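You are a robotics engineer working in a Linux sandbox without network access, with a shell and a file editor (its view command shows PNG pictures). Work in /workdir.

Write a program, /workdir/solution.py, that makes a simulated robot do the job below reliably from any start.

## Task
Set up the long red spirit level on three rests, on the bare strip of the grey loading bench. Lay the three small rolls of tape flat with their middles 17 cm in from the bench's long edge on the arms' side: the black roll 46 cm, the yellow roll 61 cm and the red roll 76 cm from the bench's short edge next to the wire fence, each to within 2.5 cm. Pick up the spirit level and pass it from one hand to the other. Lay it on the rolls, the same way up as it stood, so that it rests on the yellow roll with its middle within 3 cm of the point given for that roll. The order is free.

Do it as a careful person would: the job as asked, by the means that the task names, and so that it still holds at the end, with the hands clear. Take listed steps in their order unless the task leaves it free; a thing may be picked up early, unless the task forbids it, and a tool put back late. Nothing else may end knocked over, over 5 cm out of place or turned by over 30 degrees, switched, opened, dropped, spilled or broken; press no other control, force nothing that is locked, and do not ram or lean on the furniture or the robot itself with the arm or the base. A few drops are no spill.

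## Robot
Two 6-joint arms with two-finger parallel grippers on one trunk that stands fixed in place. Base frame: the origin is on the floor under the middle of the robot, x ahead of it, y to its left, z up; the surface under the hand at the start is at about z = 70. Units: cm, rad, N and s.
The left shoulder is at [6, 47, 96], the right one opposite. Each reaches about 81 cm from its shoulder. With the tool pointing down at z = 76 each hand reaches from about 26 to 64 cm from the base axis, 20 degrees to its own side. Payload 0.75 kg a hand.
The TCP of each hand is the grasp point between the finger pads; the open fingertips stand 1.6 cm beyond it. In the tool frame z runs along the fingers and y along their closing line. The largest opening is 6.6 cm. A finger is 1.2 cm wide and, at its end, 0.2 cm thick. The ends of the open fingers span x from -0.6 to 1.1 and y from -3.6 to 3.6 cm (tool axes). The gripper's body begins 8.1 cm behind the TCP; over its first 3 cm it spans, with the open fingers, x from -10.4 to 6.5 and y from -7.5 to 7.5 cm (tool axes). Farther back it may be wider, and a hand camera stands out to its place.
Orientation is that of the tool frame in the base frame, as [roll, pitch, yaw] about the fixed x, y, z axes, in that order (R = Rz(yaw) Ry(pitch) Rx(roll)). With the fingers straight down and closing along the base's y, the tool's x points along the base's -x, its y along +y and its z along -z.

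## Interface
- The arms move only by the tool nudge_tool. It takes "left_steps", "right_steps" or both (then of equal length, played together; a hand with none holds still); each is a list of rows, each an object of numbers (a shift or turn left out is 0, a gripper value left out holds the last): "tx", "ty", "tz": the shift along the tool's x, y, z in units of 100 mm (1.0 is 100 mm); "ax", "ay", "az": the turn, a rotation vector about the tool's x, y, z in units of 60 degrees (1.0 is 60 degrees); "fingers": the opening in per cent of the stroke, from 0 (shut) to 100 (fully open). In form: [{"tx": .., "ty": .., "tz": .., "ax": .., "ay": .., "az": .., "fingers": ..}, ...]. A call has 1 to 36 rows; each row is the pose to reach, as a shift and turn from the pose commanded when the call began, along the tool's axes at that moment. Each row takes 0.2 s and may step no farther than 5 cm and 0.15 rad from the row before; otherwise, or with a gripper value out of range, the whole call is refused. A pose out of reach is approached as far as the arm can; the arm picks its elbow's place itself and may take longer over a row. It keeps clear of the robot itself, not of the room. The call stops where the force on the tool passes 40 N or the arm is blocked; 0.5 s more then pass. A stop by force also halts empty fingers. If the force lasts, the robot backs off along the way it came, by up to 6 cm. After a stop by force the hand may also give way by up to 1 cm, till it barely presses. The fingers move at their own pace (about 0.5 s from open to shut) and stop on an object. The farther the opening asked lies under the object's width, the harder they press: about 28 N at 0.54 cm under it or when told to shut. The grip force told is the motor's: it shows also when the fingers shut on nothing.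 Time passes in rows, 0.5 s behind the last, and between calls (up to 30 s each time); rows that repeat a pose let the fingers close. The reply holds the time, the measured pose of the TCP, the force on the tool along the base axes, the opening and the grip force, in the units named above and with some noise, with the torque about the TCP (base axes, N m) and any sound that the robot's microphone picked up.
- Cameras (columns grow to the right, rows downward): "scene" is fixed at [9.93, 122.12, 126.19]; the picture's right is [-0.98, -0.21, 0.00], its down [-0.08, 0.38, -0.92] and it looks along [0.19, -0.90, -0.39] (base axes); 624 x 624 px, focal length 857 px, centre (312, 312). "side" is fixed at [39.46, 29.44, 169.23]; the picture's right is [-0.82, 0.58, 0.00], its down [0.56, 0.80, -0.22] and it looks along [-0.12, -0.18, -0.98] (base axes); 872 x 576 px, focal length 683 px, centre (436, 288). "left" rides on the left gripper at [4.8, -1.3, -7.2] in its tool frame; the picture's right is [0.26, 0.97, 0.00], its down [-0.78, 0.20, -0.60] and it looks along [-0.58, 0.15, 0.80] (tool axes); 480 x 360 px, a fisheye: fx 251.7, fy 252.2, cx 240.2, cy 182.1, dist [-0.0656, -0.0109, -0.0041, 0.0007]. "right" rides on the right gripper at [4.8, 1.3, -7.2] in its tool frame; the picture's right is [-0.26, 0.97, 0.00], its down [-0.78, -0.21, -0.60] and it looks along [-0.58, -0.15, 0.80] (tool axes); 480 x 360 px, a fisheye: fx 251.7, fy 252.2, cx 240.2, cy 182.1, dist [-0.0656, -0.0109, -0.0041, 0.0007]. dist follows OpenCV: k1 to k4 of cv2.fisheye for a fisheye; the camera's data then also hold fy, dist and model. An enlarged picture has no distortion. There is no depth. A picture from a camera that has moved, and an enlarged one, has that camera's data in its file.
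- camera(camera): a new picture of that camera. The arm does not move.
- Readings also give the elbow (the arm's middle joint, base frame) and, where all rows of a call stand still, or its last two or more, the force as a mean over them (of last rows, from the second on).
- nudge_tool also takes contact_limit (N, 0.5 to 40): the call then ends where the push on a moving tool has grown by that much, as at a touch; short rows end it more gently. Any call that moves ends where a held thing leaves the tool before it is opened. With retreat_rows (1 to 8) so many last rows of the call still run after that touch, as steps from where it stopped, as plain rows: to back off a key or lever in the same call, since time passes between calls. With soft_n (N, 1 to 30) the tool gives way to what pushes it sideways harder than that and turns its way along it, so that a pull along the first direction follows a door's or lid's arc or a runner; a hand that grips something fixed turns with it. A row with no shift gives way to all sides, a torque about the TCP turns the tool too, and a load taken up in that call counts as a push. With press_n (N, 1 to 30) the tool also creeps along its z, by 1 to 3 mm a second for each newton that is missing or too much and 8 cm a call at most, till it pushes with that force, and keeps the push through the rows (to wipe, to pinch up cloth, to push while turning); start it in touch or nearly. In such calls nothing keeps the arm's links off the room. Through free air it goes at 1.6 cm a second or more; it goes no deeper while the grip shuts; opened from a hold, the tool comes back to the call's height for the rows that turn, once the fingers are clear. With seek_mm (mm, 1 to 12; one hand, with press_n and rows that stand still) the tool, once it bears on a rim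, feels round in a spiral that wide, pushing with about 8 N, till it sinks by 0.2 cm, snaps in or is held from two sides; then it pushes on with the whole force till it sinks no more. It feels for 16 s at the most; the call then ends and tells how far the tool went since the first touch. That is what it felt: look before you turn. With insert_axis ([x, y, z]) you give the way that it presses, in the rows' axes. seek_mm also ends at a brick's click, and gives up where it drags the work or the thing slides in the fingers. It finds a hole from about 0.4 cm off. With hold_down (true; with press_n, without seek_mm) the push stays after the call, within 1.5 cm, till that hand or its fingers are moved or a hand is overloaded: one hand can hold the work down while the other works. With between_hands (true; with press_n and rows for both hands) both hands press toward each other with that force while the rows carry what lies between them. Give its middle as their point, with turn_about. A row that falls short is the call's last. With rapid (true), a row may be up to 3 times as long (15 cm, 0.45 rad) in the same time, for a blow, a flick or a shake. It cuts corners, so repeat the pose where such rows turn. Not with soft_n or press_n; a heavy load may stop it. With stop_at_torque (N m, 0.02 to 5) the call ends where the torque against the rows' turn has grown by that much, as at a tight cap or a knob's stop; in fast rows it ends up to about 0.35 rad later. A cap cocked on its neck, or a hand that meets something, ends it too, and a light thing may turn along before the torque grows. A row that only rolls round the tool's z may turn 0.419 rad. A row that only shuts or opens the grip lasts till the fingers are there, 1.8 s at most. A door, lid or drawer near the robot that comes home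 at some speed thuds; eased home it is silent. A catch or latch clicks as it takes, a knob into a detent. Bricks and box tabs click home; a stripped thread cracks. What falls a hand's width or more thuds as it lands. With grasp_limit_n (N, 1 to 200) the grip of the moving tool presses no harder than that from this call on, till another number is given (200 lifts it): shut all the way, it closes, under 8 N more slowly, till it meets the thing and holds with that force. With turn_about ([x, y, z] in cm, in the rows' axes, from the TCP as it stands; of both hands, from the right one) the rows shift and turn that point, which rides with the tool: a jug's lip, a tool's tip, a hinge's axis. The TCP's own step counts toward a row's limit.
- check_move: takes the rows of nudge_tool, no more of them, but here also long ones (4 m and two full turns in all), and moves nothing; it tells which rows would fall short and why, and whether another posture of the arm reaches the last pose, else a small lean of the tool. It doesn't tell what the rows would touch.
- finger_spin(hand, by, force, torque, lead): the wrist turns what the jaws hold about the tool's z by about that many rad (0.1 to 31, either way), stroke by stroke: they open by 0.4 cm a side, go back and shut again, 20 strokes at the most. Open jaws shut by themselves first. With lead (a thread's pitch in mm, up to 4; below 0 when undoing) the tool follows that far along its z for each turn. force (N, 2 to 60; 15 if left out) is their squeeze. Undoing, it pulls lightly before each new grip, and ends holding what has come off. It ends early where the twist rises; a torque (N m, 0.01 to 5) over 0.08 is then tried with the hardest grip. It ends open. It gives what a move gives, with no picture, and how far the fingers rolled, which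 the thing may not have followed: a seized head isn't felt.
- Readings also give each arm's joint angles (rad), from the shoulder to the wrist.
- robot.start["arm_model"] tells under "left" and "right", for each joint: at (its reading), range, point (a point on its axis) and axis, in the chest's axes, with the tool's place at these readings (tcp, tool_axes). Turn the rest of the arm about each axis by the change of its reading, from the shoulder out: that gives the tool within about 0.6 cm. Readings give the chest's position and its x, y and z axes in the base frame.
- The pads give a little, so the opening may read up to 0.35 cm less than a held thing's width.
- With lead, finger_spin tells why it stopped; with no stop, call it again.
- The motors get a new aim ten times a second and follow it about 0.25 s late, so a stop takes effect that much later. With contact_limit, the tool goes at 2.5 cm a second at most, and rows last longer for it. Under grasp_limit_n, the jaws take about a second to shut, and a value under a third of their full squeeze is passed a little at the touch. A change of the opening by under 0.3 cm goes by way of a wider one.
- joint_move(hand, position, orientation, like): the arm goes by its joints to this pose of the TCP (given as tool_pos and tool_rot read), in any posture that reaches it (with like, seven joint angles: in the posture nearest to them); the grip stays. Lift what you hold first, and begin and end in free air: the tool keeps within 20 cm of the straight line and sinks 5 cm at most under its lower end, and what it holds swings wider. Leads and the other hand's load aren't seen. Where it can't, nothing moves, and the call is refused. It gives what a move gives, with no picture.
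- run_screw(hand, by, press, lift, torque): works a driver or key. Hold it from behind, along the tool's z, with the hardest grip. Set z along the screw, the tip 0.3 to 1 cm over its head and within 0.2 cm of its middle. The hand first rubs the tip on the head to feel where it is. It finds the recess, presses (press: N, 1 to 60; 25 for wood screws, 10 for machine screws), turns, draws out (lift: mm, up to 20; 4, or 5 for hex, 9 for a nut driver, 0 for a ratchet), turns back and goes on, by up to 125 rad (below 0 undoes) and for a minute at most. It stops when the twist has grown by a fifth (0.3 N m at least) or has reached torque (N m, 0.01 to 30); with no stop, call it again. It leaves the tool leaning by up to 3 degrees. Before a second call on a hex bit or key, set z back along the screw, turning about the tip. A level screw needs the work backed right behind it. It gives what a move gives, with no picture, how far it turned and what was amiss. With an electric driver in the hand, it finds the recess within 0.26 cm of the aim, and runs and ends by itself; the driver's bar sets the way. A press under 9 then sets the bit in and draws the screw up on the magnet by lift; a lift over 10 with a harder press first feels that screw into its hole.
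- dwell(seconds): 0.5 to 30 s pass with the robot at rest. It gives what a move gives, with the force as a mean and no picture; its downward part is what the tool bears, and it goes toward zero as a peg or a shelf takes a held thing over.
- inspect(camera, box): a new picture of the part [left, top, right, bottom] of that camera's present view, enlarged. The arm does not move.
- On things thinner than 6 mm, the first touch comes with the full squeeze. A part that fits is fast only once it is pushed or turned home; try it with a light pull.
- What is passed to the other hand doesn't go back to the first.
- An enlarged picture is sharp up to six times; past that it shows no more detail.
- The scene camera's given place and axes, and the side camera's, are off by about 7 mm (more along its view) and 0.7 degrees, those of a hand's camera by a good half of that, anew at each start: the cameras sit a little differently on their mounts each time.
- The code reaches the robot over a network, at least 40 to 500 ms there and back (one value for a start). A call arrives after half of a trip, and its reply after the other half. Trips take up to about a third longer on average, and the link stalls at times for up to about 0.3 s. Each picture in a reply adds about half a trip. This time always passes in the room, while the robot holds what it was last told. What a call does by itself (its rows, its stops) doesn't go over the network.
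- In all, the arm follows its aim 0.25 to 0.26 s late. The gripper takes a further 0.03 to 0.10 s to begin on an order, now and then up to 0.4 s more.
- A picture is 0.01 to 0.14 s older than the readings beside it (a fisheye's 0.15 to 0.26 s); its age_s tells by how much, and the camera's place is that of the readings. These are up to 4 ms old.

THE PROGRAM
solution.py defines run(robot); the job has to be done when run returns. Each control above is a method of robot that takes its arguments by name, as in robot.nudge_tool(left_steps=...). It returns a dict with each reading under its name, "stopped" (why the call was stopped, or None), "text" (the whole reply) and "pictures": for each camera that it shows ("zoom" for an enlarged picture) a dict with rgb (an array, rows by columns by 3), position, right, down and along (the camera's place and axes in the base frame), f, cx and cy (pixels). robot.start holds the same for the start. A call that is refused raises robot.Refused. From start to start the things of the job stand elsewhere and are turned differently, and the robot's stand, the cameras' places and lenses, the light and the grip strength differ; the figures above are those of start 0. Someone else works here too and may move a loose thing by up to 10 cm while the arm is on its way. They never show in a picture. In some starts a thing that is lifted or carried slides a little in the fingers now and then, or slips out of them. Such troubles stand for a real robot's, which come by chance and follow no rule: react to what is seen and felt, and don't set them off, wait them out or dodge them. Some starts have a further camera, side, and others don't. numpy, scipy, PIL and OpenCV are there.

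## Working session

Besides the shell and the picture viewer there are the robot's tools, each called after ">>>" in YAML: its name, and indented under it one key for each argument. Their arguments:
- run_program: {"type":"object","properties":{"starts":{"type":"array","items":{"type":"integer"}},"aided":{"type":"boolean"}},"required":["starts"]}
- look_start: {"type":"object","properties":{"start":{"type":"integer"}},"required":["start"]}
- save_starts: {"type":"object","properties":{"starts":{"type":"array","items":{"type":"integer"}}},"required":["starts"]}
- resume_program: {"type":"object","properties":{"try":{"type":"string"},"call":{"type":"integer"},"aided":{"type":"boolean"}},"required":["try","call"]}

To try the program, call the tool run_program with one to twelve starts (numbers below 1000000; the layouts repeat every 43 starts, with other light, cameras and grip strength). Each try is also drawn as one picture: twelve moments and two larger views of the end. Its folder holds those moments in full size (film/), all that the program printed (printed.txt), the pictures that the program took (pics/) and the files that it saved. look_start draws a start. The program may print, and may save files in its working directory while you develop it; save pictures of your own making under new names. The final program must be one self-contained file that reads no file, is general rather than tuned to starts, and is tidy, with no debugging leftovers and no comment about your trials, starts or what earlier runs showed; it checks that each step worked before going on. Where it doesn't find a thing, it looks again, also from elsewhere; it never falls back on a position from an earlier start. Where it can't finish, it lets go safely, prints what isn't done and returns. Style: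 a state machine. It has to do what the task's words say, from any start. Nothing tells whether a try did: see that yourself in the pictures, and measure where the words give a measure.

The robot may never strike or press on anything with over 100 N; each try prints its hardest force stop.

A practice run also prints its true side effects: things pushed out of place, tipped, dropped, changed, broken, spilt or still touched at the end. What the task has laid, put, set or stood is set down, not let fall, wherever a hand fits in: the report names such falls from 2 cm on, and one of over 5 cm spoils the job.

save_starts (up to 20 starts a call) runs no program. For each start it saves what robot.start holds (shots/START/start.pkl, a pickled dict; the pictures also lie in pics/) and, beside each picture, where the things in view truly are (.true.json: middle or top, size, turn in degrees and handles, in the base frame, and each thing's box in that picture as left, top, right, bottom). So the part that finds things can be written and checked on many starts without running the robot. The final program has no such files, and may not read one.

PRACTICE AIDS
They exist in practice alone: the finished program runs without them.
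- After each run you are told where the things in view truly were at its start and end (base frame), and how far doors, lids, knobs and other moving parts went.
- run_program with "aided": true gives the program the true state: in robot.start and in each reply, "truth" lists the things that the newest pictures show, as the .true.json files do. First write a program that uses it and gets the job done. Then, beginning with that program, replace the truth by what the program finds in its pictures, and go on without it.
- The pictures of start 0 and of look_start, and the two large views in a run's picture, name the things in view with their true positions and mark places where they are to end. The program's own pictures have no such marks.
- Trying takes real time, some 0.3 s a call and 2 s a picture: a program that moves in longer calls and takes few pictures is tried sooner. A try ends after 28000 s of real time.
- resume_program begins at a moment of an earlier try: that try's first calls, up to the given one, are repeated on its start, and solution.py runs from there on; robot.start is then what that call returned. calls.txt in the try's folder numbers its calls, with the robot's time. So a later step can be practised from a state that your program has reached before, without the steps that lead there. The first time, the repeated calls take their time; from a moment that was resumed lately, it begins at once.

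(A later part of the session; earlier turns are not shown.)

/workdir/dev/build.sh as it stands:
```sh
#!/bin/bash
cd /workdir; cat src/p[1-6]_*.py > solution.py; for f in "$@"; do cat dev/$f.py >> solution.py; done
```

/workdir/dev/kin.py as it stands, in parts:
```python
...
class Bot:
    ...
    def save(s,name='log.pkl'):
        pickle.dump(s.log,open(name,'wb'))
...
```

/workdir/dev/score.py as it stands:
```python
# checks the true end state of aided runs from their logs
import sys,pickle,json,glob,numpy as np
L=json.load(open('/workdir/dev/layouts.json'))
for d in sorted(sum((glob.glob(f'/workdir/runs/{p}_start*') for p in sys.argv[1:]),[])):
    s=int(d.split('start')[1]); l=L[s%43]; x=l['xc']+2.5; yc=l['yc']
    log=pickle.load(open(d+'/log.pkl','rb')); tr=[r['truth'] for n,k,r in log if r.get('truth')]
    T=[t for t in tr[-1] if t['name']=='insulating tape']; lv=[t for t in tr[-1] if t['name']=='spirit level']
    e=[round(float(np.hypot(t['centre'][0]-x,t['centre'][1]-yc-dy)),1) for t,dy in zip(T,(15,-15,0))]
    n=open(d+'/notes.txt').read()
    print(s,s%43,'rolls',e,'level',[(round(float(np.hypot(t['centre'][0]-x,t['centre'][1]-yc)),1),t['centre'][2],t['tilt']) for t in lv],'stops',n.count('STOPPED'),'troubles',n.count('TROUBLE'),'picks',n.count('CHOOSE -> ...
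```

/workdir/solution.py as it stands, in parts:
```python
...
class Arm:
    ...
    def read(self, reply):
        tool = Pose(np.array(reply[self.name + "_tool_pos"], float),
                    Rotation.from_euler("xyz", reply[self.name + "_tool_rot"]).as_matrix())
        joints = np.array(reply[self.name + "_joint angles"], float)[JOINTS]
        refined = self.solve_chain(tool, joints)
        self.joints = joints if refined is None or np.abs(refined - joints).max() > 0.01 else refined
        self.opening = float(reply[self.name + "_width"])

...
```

```bash
cd /workdir && python3 dev/score.py 031 | cut -c1-110; dev/build.sh && md5sum solution.py && awk '{ if (length($0)>m) m=length($0) } END {print m, NR}' solution.py && grep -n "truth\|open(\|pickle\|note(\|trial\|debug" solution.py; grep -n "def pick(self)" -A32 solution.py; python3 - <<'EOF'
import ast,re
s=open('/workdir/solution.py').read(); t=ast.parse(s)
names=[n.name for n in ast.walk(t) if isinstance(n,(ast.FunctionDef,ast.ClassDef))]+[x.id for n in t.body if isinstance(n,ast.Assign) for tg in n.targets for x in ast.walk(tg) if isinstance(x,ast.Name)]
print('unused',[n for n in set(names) if len(re.findall(r'\b'+n+r'\b',s))<2])
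EOF
```

```text
64173 17 rolls [0.5, 0.6, 0.4] level [(0.7, 74.5, 0)] stops 0 troubles 0 picks 4 finds 2
65937 18 rolls [0.4, 0.4, 0.4] level [(0.4, 74.5, 0)] stops 0 troubles 0 picks 4 finds 2
67701 19 rolls [0.4, 0.4, 0.1] level [(0.4, 74.5, 0)] stops 0 troubles 0 picks 4 finds 2
69465 20 rolls [0.5, 0.5, 0.6] level [(0.5, 74.5, 0)] stops 0 troubles 0 picks 4 finds 2
71230 22 rolls [0.4, 0.4, 0.3] level [(0.4, 74.5, 0)] stops 0 troubles 0 picks 4 finds 2
72994 23 rolls [0.5, 0.4, 0.2] level [(0.6, 74.5, 0)] stops 0 troubles 1 picks 5 finds 2
74761 27 rolls [0.4, 0.1, 0.3] level [(0.6, 74.5, 0)] stops 0 troubles 0 picks 4 finds 2
76526 29 rolls [0.3, 0.4, 0.1] level [(0.4, 74.5, 0)] stops 0 troubles 0 picks 4 finds 2
78290 30 rolls [0.6, 0.1, 0.2] level [(0.3, 74.5, 0)] stops 0 troubles 0 picks 4 finds 2
80054 31 rolls [0.6, 0.5, 0.8] level [(0.4, 74.5, 0)] stops 0 troubles 0 picks 4 finds 2
81818 32 rolls [0.4, 0.4, 0.5] level [(0.5, 74.5, 0)] stops 0 troubles 1 picks 5 finds 3
83582 33 rolls [0.4, 0.5, 0.6] level [(0.6, 74.5, 0)] stops 0 troubles 0 picks 4 finds 3
21dcaced53c217f04dde24fea52e6112  solution.py
130 1576
1327:    def pick(self):
1328-        """Goes to the thing, makes sure that it is still there, and grips it.
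1329-
1330-        The view from so close may hide things. Once it has sent the hand away twice, the looks from elsewhere count more.
1331-        """
1332-        thing, arm, grip, start, _ = self.move
1333-        wary = self.retreats < 2
1334-        most_shift, least_merit = (1.5, self.planner.pick_merit(self.move) - 0.8) if wary else (3.0, -math.inf)
1335-        self.bring(arm, backed(compose(start, grip), HOVER))
1336-        for distance in (3.5, 0.0) if thing == LEVEL else (0.0,):
1337-            seen = self.scene.pose_in(self.scene.look(arm), thing)
1338-            if seen is None:
1339-                self.scene.forget(thing, start)
1340-            else:
1341-                self.move = self.move._replace(start=seen if thing == LEVEL else Pose(seen.pos, start.axes))
1342-            if ((wary and self.missing()) or effort(start, self.move.start) > most_shift
1343-                    or self.planner.pick_merit(self.move) <= least_merit):
1344-                self.retreats += 1
1345-                self.body.move(arm, [backed(compose(start, grip), HOVER)], 8.0)
1346-                return State.CHOOSE
1347-            self.approach(arm, backed(compose(self.move.start, grip), distance), opening_for(thing, start))
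1348-        self.checked, self.retreats = False, 0
1349-        self.scene.forget(thing, self.move.start)
1350-        self.shut(arm, grip)
1351-        self.holding = True
1352-        if thing == LEVEL:
1353-            self.giver = self.giver or arm
1354-            self.scene.level_rests = list(itertools.product((BENCH_TOP, BENCH_TOP + ROLL_HEIGHT), (False, True)))
1355-        return State.CARRY
1356-
1357-    def carry(self):
1358-        """Takes the thing, low over the bench, to the other hand or to just above its place."""
1359-        thing, arm, grip, start, goal = self.move
unused []
```

>>> run_program:
  starts: [85346,87110,88874,90638,92402,94166,95930,97694,99437,101204,102968,104729]

```text
start 85346: the program ran to its end; ended at 231 s after 125 calls; force stops 0; side effects: none; picture: runs/032_start85346/film.png
truly, at the start (base frame, cm): insulating tape middle [38.8, 30.7, 70.9], turned 54.0 degrees; loading bench bare strip top [39.5, 0.0, 70.0], turned 90.0 degrees; insulating tape middle [38.9, -25.9, 70.9], turned 148.0 degrees; insulating tape middle [34.2, -9.4, 70.9], turned -69.0 degrees; spirit level middle [25.9, -7.9, 72.6], turned 90.0 degrees; battery cell middle [68.3, -18.6, 84.7], turned 90.0 degrees; battery cell middle [68.3, -6.2, 84.7], turned 90.0 degrees; battery cell middle [68.3, -31.2, 84.7], turned 90.0 degrees; battery cell middle [68.2, 6.3, 84.7], turned 90.0 degrees; battery cell middle [68.2, 18.7, 84.7], turned 90.0 degrees; battery cell middle [68.3, -43.6, 84.7], turned 90.0 degrees; battery cell middle [68.3, 31.2, 84.7], turned 90.0 degrees
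truly, at the end (base frame, cm): insulating tape middle [42.3, 15.1, 70.9], turned 44.0 degrees; loading bench bare strip top [39.5, 0.0, 70.0], turned 90.0 degrees; insulating tape middle [42.4, -14.8, 70.9], turned 155.0 degrees; insulating tape middle [42.6, 0.3, 70.9], turned -85.0 degrees; spirit level middle [42.6, 0.5, 74.5], turned 90.0 degrees; microfibre cloth middle [39.8, 46.8, 70.3], its own corners [[30.5, 56.6, 70.3], [29.9, 38.0, 70.3], [48.5, 37.3, 70.3], [49.1, 55.9, 70.3]], 100% lying open; battery cell middle [68.3, -43.6, 84.7], turned 90.0 degrees; battery cell middle [68.3, 43.6, 84.7], turned 90.0 degrees; battery cell middle [68.3, -31.2, 84.7], turned 90.0 degrees; battery cell middle [68.3, 31.2, 84.7], turned 90.0 degrees
Done: the level rests on the three rolls.

start 87110: the program ran to its end; ended at 228 s after 123 calls; force stops 0; side effects: none; picture: runs/032_start87110/film.png
truly, at the start (base frame, cm): insulating tape middle [53.6, 27.1, 70.9], turned -81.0 degrees; loading bench bare strip top [44.5, 0.0, 70.0], turned 90.0 degrees; insulating tape middle [40.0, -22.4, 70.9], turned 102.0 degrees; insulating tape middle [40.3, -11.4, 70.9], turned -124.0 degrees; spirit level middle [31.7, -7.7, 72.6], turned 90.0 degrees; battery cell middle [73.2, 18.7, 84.7], turned 90.0 degrees; battery cell middle [73.2, 6.3, 84.7], turned 90.0 degrees; battery cell middle [73.3, 31.2, 84.7], turned 90.0 degrees; microfibre cloth middle [44.8, 46.8, 70.3], its own corners [[35.5, 56.6, 70.3], [34.9, 38.0, 70.3], [53.5, 37.3, 70.3], [54.1, 55.9, 70.3]], 100% lying open; battery cell middle [73.3, -6.2, 84.7], turned 90.0 degrees; battery cell middle [73.3, -18.6, 84.7], turned 90.0 degrees
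truly, at the end (base frame, cm): insulating tape middle [47.3, 15.0, 70.9], turned -89.0 degrees; loading bench bare strip top [44.5, 0.0, 70.0], turned 90.0 degrees; insulating tape middle [47.4, -14.5, 70.9], turned 102.0 degrees; insulating tape middle [47.3, 0.4, 70.9], turned -135.0 degrees; spirit level middle [47.6, -0.2, 74.5], turned 90.0 degrees; microfibre cloth middle [44.8, 46.8, 70.3], its own corners [[35.5, 56.6, 70.3], [34.9, 38.0, 70.3], [53.5, 37.3, 70.3], [54.1, 55.9, 70.3]], 100% lying open; battery cell middle [73.3, 43.6, 84.7], turned 90.0 degrees
Done: the level rests on the three rolls.

start 88874: the program ran to its end; ended at 232 s after 123 calls; force stops 0; side effects: none; picture: runs/032_start88874/film.png
truly, at the start (base frame, cm): insulating tape middle [37.7, 17.6, 70.9], turned 131.0 degrees; loading bench bare strip top [44.5, 0.0, 70.0], turned 90.0 degrees; insulating tape middle [44.7, -21.8, 70.9], turned 13.0 degrees; insulating tape middle [48.0, -9.4, 70.9], turned -112.0 degrees; spirit level middle [32.3, -10.6, 72.6], turned 90.0 degrees; battery cell middle [73.2, 18.8, 84.7], turned 90.0 degrees; battery cell middle [73.2, 6.3, 84.7], turned 90.0 degrees; battery cell middle [73.3, -18.6, 84.7], turned 90.0 degrees; battery cell middle [73.3, -31.1, 84.7], turned 90.0 degrees; battery cell middle [73.3, 31.2, 84.7], turned 90.0 degrees; battery cell middle [73.3, -6.2, 84.7], turned 90.0 degrees; microfibre cloth middle [44.8, 46.8, 70.3], its own corners [[35.5, 56.6, 70.3], [34.9, 38.0, 70.3], [53.5, 37.4, 70.3], [54.1, 55.9, 70.3]], 100% lying open; battery cell middle [73.3, -43.5, 84.7], turned 90.0 degrees
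truly, at the end (base frame, cm): insulating tape middle [47.1, 14.8, 70.9], turned 139.0 degrees; loading bench bare strip top [44.5, 0.0, 70.0], turned 90.0 degrees; insulating tape middle [47.3, -14.9, 70.9], turned 21.0 degrees; insulating tape middle [47.5, -0.1, 70.9], turned -91.0 degrees; spirit level middle [47.4, -0.2, 74.5], turned 90.0 degrees; microfibre cloth middle [44.8, 46.8, 70.3], its own corners [[35.5, 56.6, 70.3], [34.9, 38.0, 70.3], [53.5, 37.4, 70.3], [54.1, 55.9, 70.3]], 100% lying open; battery cell middle [73.3, -43.5, 84.7], turned 90.0 degrees; battery cell middle [73.3, 43.6, 84.7], turned 90.0 degrees
Done: the level rests on the three rolls.

start 90638: the program ran to its end; ended at 241 s after 127 calls; force stops 0; side effects: none; picture: runs/032_start90638/film.png
truly, at the start (base frame, cm): insulating tape middle [44.5, 28.8, 70.9], turned -36.0 degrees; loading bench bare strip top [49.5, 0.0, 70.0], turned 90.0 degrees; insulating tape middle [55.7, -21.3, 70.9], turned -176.0 degrees; insulating tape middle [50.0, -13.0, 70.9], turned -10.0 degrees; spirit level middle [40.7, -3.4, 72.6], turned 90.0 degrees
truly, at the end (base frame, cm): insulating tape middle [52.0, 14.8, 70.9], turned -21.0 degrees; loading bench bare strip top [49.5, 0.0, 70.0], turned 90.0 degrees; insulating tape middle [52.2, -14.6, 70.9], turned -173.0 degrees; insulating tape middle [52.7, 0.8, 70.9], turned -50.0 degrees; spirit level middle [52.5, -0.4, 74.5], turned 90.0 degrees; microfibre cloth middle [49.8, 46.8, 70.3], its own corners [[40.5, 56.6, 70.3], [39.9, 38.0, 70.3], [58.5, 37.4, 70.3], [59.1, 55.9, 70.3]], 100% lying open
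Done: the level rests on the three rolls.

start 92402: the program ran to its end; ended at 247 s after 137 calls; force stops 0; side effects: none; picture: runs/032_start92402/film.png
truly, at the start (base frame, cm): insulating tape middle [43.7, 28.3, 70.9], turned -63.0 degrees; loading bench bare strip top [39.5, 0.0, 70.0], turned 90.0 degrees; insulating tape middle [44.5, -19.4, 70.9], turned 22.0 degrees; insulating tape middle [35.3, 6.4, 70.9], turned 2.0 degrees; spirit level middle [28.0, 6.5, 72.6], turned 90.0 degrees; battery cell middle [68.2, 18.8, 84.7], turned 90.0 degrees; battery cell middle [68.3, -18.6, 84.7], turned 90.0 degrees; battery cell middle [68.3, -6.2, 84.7], turned 90.0 degrees; battery cell middle [68.3, 31.2, 84.7], turned 90.0 degrees; battery cell middle [68.2, 6.3, 84.7], turned 90.0 degrees; battery cell middle [68.3, -31.1, 84.7], turned 90.0 degrees; microfibre cloth middle [39.8, 46.8, 70.3], its own corners [[30.5, 56.6, 70.3], [29.9, 38.0, 70.3], [48.5, 37.4, 70.3], [49.1, 55.9, 70.3]], 100% lying open; battery cell middle [68.3, 43.6, 84.7], turned 90.0 degrees; battery cell middle [68.3, -43.5, 84.7], turned 90.0 degrees
truly, at the end (base frame, cm): insulating tape middle [42.1, 15.0, 70.9], turned -74.0 degrees; loading bench bare strip top [39.5, 0.0, 70.0], turned 90.0 degrees; insulating tape middle [42.6, -14.4, 70.9], turned 36.0 degrees; insulating tape middle [42.2, 0.1, 70.9], turned 18.0 degrees; spirit level middle [42.6, 0.7, 74.5], turned 90.0 degrees; microfibre cloth middle [39.8, 46.8, 70.3], its own corners [[30.5, 56.6, 70.3], [29.9, 38.0, 70.3], [48.5, 37.4, 70.3], [49.1, 55.9, 70.3]], 100% lying open; battery cell middle [68.3, -43.5, 84.7], turned 90.0 degrees; battery cell middle [68.3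, 43.6, 84.7], turned 90.0 degrees; battery cell middle [68.3, -31.1, 84.7], turned 90.0 degrees; battery cell middle [68.3, 31.2, 84.7], turned 90.0 degrees
PICK: the right hand doesn't hold the thing: its fingers are 0.0 cm apart
Done: the level rests on the three rolls.

start 94166: the program ran to its end; ended at 241 s after 140 calls; force stops 0; side effects: none; picture: runs/032_start94166/film.png
truly, at the start (base frame, cm): insulating tape middle [43.0, 25.2, 70.9], turned 77.0 degrees; loading bench bare strip top [39.5, -5.0, 70.0], turned 90.0 degrees; insulating tape middle [35.8, -33.2, 70.9], turned -134.0 degrees; insulating tape middle [41.5, -17.6, 70.9], turned 59.0 degrees; spirit level middle [31.4, -0.9, 72.6], turned 90.0 degrees; battery cell middle [68.3, -23.6, 84.7], turned 90.0 degrees; battery cell middle [68.3, -11.2, 84.7], turned 90.0 degrees; battery cell middle [68.3, -36.2, 84.7], turned 90.0 degrees; battery cell middle [68.2, 1.3, 84.7], turned 90.0 degrees; battery cell middle [68.2, 13.7, 84.7], turned 90.0 degrees; battery cell middle [68.3, 26.2, 84.7], turned 90.0 degrees
truly, at the end (base frame, cm): insulating tape middle [42.3, 9.8, 70.9], turned 66.0 degrees; loading bench bare strip top [39.5, -5.0, 70.0], turned 90.0 degrees; insulating tape middle [42.5, -19.8, 70.9], turned -119.0 degrees; insulating tape middle [42.2, -4.5, 70.9], turned 47.0 degrees; spirit level middle [42.5, -4.7, 74.5], turned 91.0 degrees; microfibre cloth middle [39.8, 41.8, 70.3], its own corners [[30.5, 51.6, 70.3], [29.9, 33.0, 70.3], [48.5, 32.3, 70.3], [49.1, 50.9, 70.3]], 100% lying open; battery cell middle [68.3, -36.2, 84.7], turned 90.0 degrees; battery cell middle [68.3, -48.6, 84.7], turned 90.0 degrees; battery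 cell middle [68.3, 38.6, 84.7], turned 90.0 degrees; battery cell middle [68.3, 26.2, 84.7], turned 90.0 degrees; battery cell middle [68.3, -23.6, 84.7], turned 90.0 degrees
PICK: the right hand doesn't hold the thing: its fingers are 0.0 cm apart
Done: the level rests on the three rolls.

start 95930: the program ran to its end; ended at 253 s after 144 calls; force stops 1, the hardest at 40 N; side effects: none; picture: runs/032_start95930/film.png
truly, at the start (base frame, cm): insulating tape middle [36.9, 25.5, 70.9], turned -12.0 degrees; loading bench bare strip top [39.5, -5.0, 70.0], turned 90.0 degrees; insulating tape middle [50.1, -37.8, 70.9], turned 98.0 degrees; insulating tape middle [34.7, -19.4, 70.9], turned 88.0 degrees; spirit level middle [26.4, -19.0, 72.6], turned 90.0 degrees; battery cell middle [68.3, -23.6, 84.7], turned 90.0 degrees; battery cell middle [68.3, -36.2, 84.7], turned 90.0 degrees; battery cell middle [68.3, -11.2, 84.7], turned 90.0 degrees; battery cell middle [68.3, -48.6, 84.7], turned 90.0 degrees; battery cell middle [68.2, 1.3, 84.7], turned 90.0 degrees; battery cell middle [68.2, 13.7, 84.7], turned 90.0 degrees; battery cell middle [68.3, 26.2, 84.7], turned 90.0 degrees
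truly, at the end (base frame, cm): insulating tape middle [42.2, 9.8, 70.9], turned -21.0 degrees; loading bench bare strip top [39.5, -5.0, 70.0], turned 90.0 degrees; insulating tape middle [42.3, -19.7, 70.9], turned 109.0 degrees; insulating tape middle [42.2, -4.4, 70.9], turned 74.0 degrees; spirit level middle [42.1, -5.4, 74.5], turned 90.0 degrees; microfibre cloth middle [39.8, 41.8, 70.3], its own corners [[30.5, 51.6, 70.3], [29.9, 33.0, 70.3], [48.5, 32.3, 70.3], [49.1, 50.9, 70.3]], 100% lying open; battery cell middle [68.3, -36.2, 84.7], turned 90.0 degrees; battery cell middle [68.3, -48.6, 84.7], turned 90.0 degrees; battery cell middle [68.3, 26.2, 84.7], turned 90.0 degrees; battery cell middle [68.3, -23.6, 84.7], turned 90.0 degrees
PICK: something is in the right hand's way
Done: the level rests on the three rolls.

start 97694: the program ran to its end; ended at 228 s after 130 calls; force stops 0; side effects: none; picture: runs/032_start97694/film.png
truly, at the start (base frame, cm): insulating tape middle [44.6, 20.7, 70.9], turned -97.0 degrees; loading bench bare strip top [44.5, -5.0, 70.0], turned 90.0 degrees; insulating tape middle [42.0, -42.4, 70.9], turned -88.0 degrees; insulating tape middle [48.6, -18.3, 70.9], turned -89.0 degrees; spirit level middle [40.0, -13.7, 72.6], turned 90.0 degrees; battery cell middle [73.3, -23.6, 84.7], turned 90.0 degrees; battery cell middle [73.3, -36.2, 84.7], turned 90.0 degrees; battery cell middle [73.3, -11.2, 84.7], turned 90.0 degrees; battery cell middle [73.3, -48.6, 84.7], turned 90.0 degrees; battery cell middle [73.2, 1.3, 84.7], turned 90.0 degrees; battery cell middle [73.2, 13.7, 84.7], turned 90.0 degrees
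truly, at the end (base frame, cm): insulating tape middle [47.6, 9.8, 70.9], turned -88.0 degrees; loading bench bare strip top [44.5, -5.0, 70.0], turned 90.0 degrees; insulating tape middle [47.3, -19.9, 70.9], turned -60.0 degrees; insulating tape middle [47.5, -4.9, 70.9], turned -91.0 degrees; spirit level middle [47.3, -5.2, 74.5], turned 90.0 degrees; microfibre cloth middle [44.8, 41.8, 70.3], its own corners [[35.5, 51.6, 70.3], [34.9, 33.0, 70.3], [53.5, 32.3, 70.3], [54.1, 50.9, 70.3]], 100% lying open; battery cell middle [73.3, -36.2, 84.7], turned 90.0 degrees; battery cell middle [73.3, -48.6, 84.7], turned 90.0 degrees; battery cell middle [73.3, 38.6, 84.7], turned 90.0 degrees
Done: the level rests on the three rolls.

start 99437: the program ran to its end; ended at 336 s after 161 calls; force stops 0; side effects: none; picture: runs/032_start99437/film.png
truly, at the start (base frame, cm): insulating tape middle [56.1, 37.0, 70.9], turned -91.0 degrees; loading bench bare strip top [49.5, 5.0, 70.0], turned 90.0 degrees; insulating tape middle [48.9, -19.8, 70.9], turned -92.0 degrees; insulating tape middle [45.3, -8.5, 70.9], turned -111.0 degrees; spirit level middle [38.7, 0.7, 72.6], turned 90.0 degrees
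truly, at the end (base frame, cm): insulating tape middle [52.3, 20.1, 70.9], turned -124.0 degrees; loading bench bare strip top [49.5, 5.0, 70.0], turned 90.0 degrees; insulating tape middle [52.4, -9.5, 70.9], turned -100.0 degrees; insulating tape middle [52.1, 4.9, 70.9], turned -156.0 degrees; spirit level middle [52.0, 5.2, 74.5], turned 90.0 degrees; microfibre cloth middle [49.8, 51.8, 70.3], its own corners [[40.5, 61.6, 70.3], [39.9, 43.0, 70.3], [58.5, 42.3, 70.3], [59.1, 60.9, 70.3]], 100% lying open
Done: the level rests on the three rolls.

start 101204: the program ran to its end; ended at 313 s after 166 calls; force stops 0; side effects: none; picture: runs/032_start101204/film.png
truly, at the start (base frame, cm): insulating tape middle [59.5, 26.5, 70.9], turned 19.0 degrees; loading bench bare strip top [49.5, 5.0, 70.0], turned 90.0 degrees; insulating tape middle [50.5, -15.1, 70.9], turned 25.0 degrees; insulating tape middle [54.0, -5.6, 70.9], turned 76.0 degrees; spirit level middle [38.5, 15.0, 72.6], turned 90.0 degrees; battery cell middle [78.2, 23.7, 84.7], turned 90.0 degrees; microfibre cloth middle [49.8, 51.8, 70.3], its own corners [[40.5, 61.6, 70.3], [39.9, 43.0, 70.3], [58.5, 42.3, 70.3], [59.1, 60.9, 70.3]], 100% lying open
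truly, at the end (base frame, cm): insulating tape middle [52.2, 19.4, 70.9], turned 17.0 degrees; loading bench bare strip top [49.5, 5.0, 70.0], turned 90.0 degrees; insulating tape middle [52.2, -9.7, 70.9], turned 44.0 degrees; insulating tape middle [52.2, 4.7, 70.9], turned 103.0 degrees; spirit level middle [52.0, 4.0, 74.5], turned 90.0 degrees; microfibre cloth middle [49.8, 51.8, 70.3], its own corners [[40.5, 61.6, 70.3], [39.9, 43.0, 70.3], [58.5, 42.3, 70.3], [59.1, 60.9, 70.3]], 100% lying open
PICK: something is in the right hand's way
Done: the level rests on the three rolls.

start 102968: the program ran to its end; ended at 260 s after 124 calls; force stops 0; side effects: none; picture: runs/032_start102968/film.png
truly, at the start (base frame, cm): insulating tape middle [46.5, 13.0, 70.9], turned -56.0 degrees; loading bench bare strip top [49.5, 0.0, 70.0], turned 90.0 degrees; insulating tape middle [49.6, -22.7, 70.9], turned 135.0 degrees; insulating tape middle [53.7, -6.0, 70.9], turned 21.0 degrees; spirit level middle [39.1, 4.6, 72.6], turned 90.0 degrees; battery cell middle [78.3, -18.6, 84.7], turned 90.0 degrees; battery cell middle [78.3, -6.2, 84.7], turned 90.0 degrees; battery cell middle [78.3, -31.2, 84.7], turned 90.0 degrees
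truly, at the end (base frame, cm): insulating tape middle [52.3, 14.6, 70.9], turned -37.0 degrees; loading bench bare strip top [49.5, 0.0, 70.0], turned 90.0 degrees; insulating tape middle [52.5, -14.5, 70.9], turned 155.0 degrees; insulating tape middle [52.2, 0.3, 70.9], turned 26.0 degrees; spirit level middle [52.6, 0.4, 74.5], turned 90.0 degrees; microfibre cloth middle [49.8, 46.8, 70.3], its own corners [[40.5, 56.6, 70.3], [39.9, 38.0, 70.3], [58.5, 37.3, 70.3], [59.1, 55.9, 70.3]], 100% lying open
Done: the level rests on the three rolls.

start 104729: the program ran to its end; ended at 246 s after 137 calls; force stops 0; side effects: none; picture: runs/032_start104729/film.png
truly, at the start (base frame, cm): insulating tape middle [34.2, 37.9, 70.9], turned 162.0 degrees; loading bench bare strip top [39.5, 5.0, 70.0], turned 90.0 degrees; insulating tape middle [30.0, -27.3, 70.9], turned 42.0 degrees; insulating tape middle [41.7, -2.5, 70.9], turned 147.0 degrees; spirit level middle [27.2, 11.6, 72.6], turned 90.0 degrees; battery cell middle [68.3, -13.6, 84.7], turned 90.0 degrees; battery cell middle [68.2, 11.3, 84.7], turned 90.0 degrees; battery cell middle [68.3, -1.2, 84.7], turned 90.0 degrees; battery cell middle [68.2, 23.8, 84.7], turned 90.0 degrees; battery cell middle [68.3, -26.1, 84.7], turned 90.0 degrees; battery cell middle [68.3, 36.2, 84.7], turned 90.0 degrees
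truly, at the end (base frame, cm): insulating tape middle [42.1, 19.7, 70.9], turned 142.0 degrees; loading bench bare strip top [39.5, 5.0, 70.0], turned 90.0 degrees; insulating tape middle [42.4, -9.9, 70.9], turned 41.0 degrees; insulating tape middle [42.5, 4.7, 70.9], turned 159.0 degrees; spirit level middle [42.4, 4.8, 74.5], turned 90.0 degrees; microfibre cloth middle [39.7, 51.8, 70.3], its own corners [[30.5, 61.6, 70.3], [29.9, 43.0, 70.3], [48.5, 42.4, 70.3], [49.1, 60.9, 70.3]], 100% lying open; battery cell middle [68.3, -38.5, 84.7], turned 90.0 degrees; battery cell middle [68.3, 36.2, 84.7], turned 90.0 degrees; battery cell middle [68.3, 48.6, 84.7], turned 90.0 degrees; battery cell middle [68.3, -26.1, 84.7], turned 90.0 degrees; battery cell middle [68.2, 23.8, 84.7], turned 90.0 degrees
Done: the level rests on the three rolls.
```

```bash
cd /workdir && for s in 95930 101204 92402 94166; do echo $s; awk '{printf "%s:%s:%s ", $1,$2,substr($4,1,1)}' runs/032_start$s/calls.txt | cut -d' ' -f31-105 | tr ' ' '\n' | grep ':c' | tr '\n' ' '; echo; ls runs/032_start$s/pics | grep png | tail -n +17 | sed 's/.png//' | tr '\n' ' '; echo; done; python3 - <<'EOF'
from PIL import Image
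import glob,numpy as np
T=[np.array(Image.open(f).convert('RGB').crop((120,600,520,1000)).resize((300,300))) for f in sorted(glob.glob('runs/032_start*/film.png'))]
Image.fromarray(np.vstack([np.hstack(T[i:i+4]) for i in (0,4,8)])).save('my/ends.png')
EOF
```

```text
95930
33:54.4:c 47:77.0:c 51:86.6:c 64:109.5:c 67:115.0:c 76:128.1:c 79:132.2:c 92:155.2:c 95:164.9:c 99:169.9:c 104:176.1:c 
039_left 056_left 061_right 079_right 082_right 093_right 097_right 112_right 117_right 121_right 127_right 130_right 135_left 160_left 164_left 168_right 172_right 
101204
33:59.0:c 46:81.0:c 50:93.3:c 60:108.5:c 63:115.2:c 76:139.1:c 79:144.5:c 92:166.8:c 96:177.7:c 
040_left 057_left 063_right 075_right 079_right 095_right 099_right 114_right 119_left 136_left 140_left 146_left 153_left 156_left 161_right 183_right 186_right 189_right 193_right 197_left 
92402
33:55.0:c 46:77.0:c 50:87.3:c 59:100.7:c 62:105.8:c 75:127.5:c 79:137.6:c 93:160.7:c 96:171.5:c 100:176.6:c 104:181.8:c 
039_left 055_left 061_right 072_right 076_right 092_right 097_left 114_left 118_left 122_left 127_left 130_left 135_right 155_right 159_right 163_left 
94166
33:51.4:c 46:72.6:c 50:82.3:c 59:96.4:c 62:102.1:c 76:125.5:c 79:129.9:c 94:153.7:c 98:167.3:c 103:173.1:c 
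039_left 055_left 060_right 072_right 076_right 093_right 097_right 115_right 120_left 126_left 130_left 134_left 139_right 159_right 163_right 167_left 
```

View /workdir/my/ends.png

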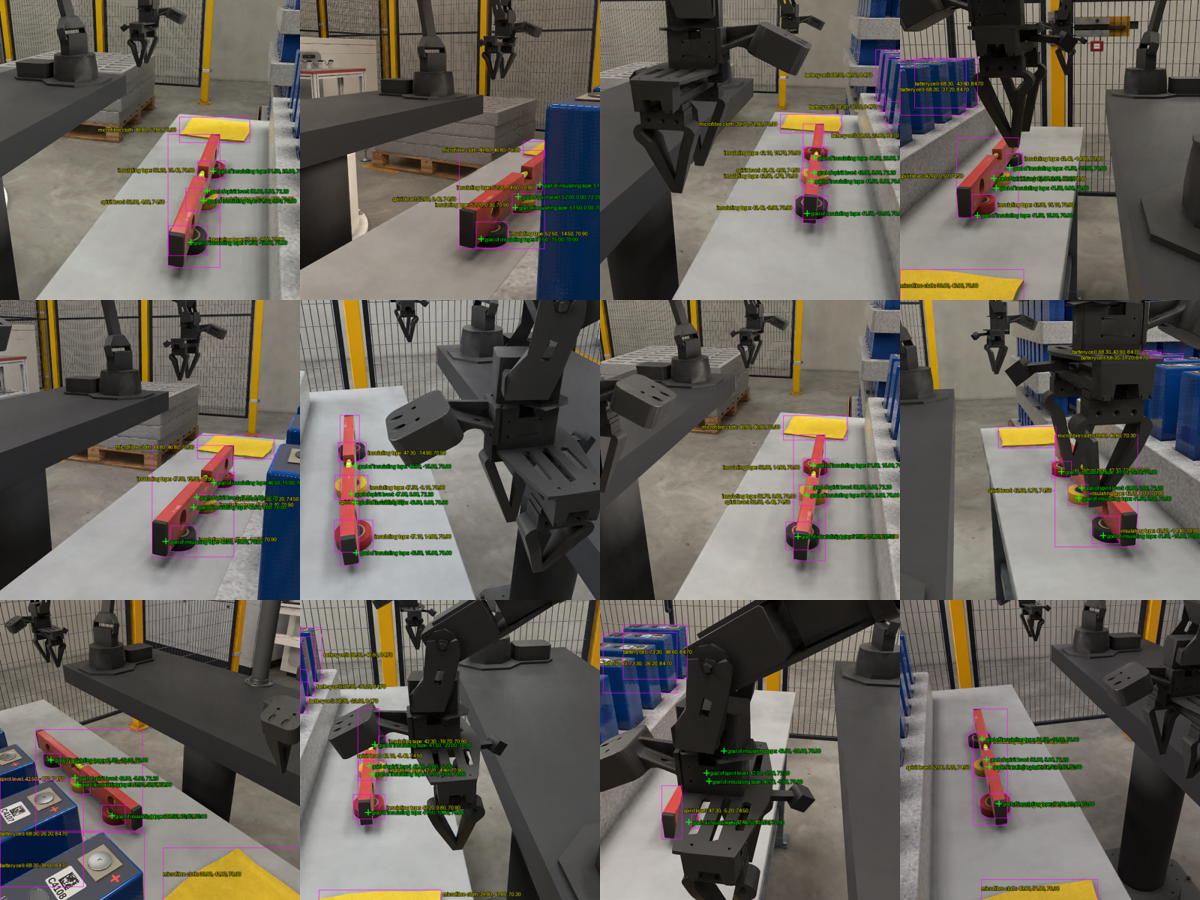

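```bash
cd /workdir && md5sum solution.py && wc -l solution.py && python3 -c "import ast;ast.parse(open('solution.py').read());print('ok')" && for s in 95930 101204 92402 94166; do echo "== $s"; cat runs/032_start$s/printed.txt | head -40; ls runs/032_start$s; done
```

```text
21dcaced53c217f04dde24fea52e6112  solution.py
1576 solution.py
ok
== 95930
PICK: something is in the right hand's way
Done: the level rests on the three rolls.
calls.txt
film
film.png
pics
printed.txt
solution.py
== 101204
PICK: something is in the right hand's way
Done: the level rests on the three rolls.
calls.txt
film
film.png
pics
printed.txt
solution.py
== 92402
PICK: the right hand doesn't hold the thing: its fingers are 0.0 cm apart
Done: the level rests on the three rolls.
calls.txt
film
film.png
pics
printed.txt
solution.py
== 94166
PICK: the right hand doesn't hold the thing: its fingers are 0.0 cm apart
Done: the level rests on the three rolls.
calls.txt
film
film.png
pics
printed.txt
solution.py
```

```bash
cd /workdir && python3 - <<'E'
from PIL import Image, ImageDraw
import os
pairs=[(95930,'082','093'),(101204,'063','075'),(92402,'061','072'),(94166,'060','072')]
W,H=480,360
im=Image.new('RGB',(W*2,H*4))
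for i,(s,a,b) in enumerate(pairs):
    for j,n in enumerate((a,b)):
        p=f'runs/032_start{s}/pics/{n}_right.png'
        if os.path.exists(p):
            q=Image.open(p).convert('RGB').resize((W,H))
            ImageDraw.Draw(q).text((5,5),f'{s} {n}',fill=(255,0,255))
            im.paste(q,(j*W,i*H))
        else: print('missing',p)
im.save('my/events032.png')
E
```

```text
(no output)
```

View /workdir/my/events032.png

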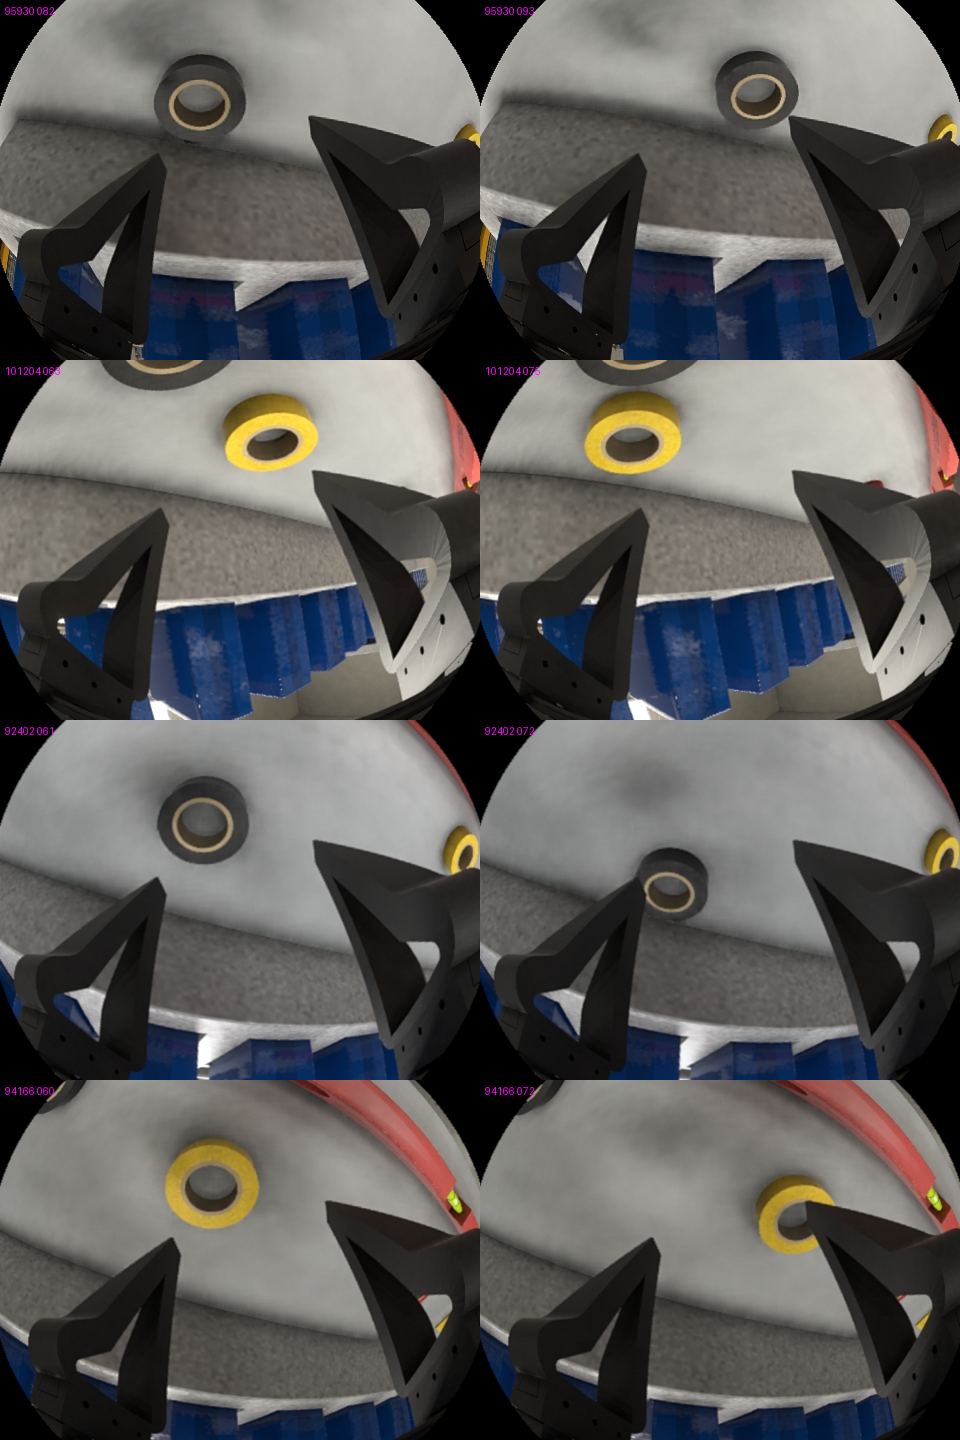

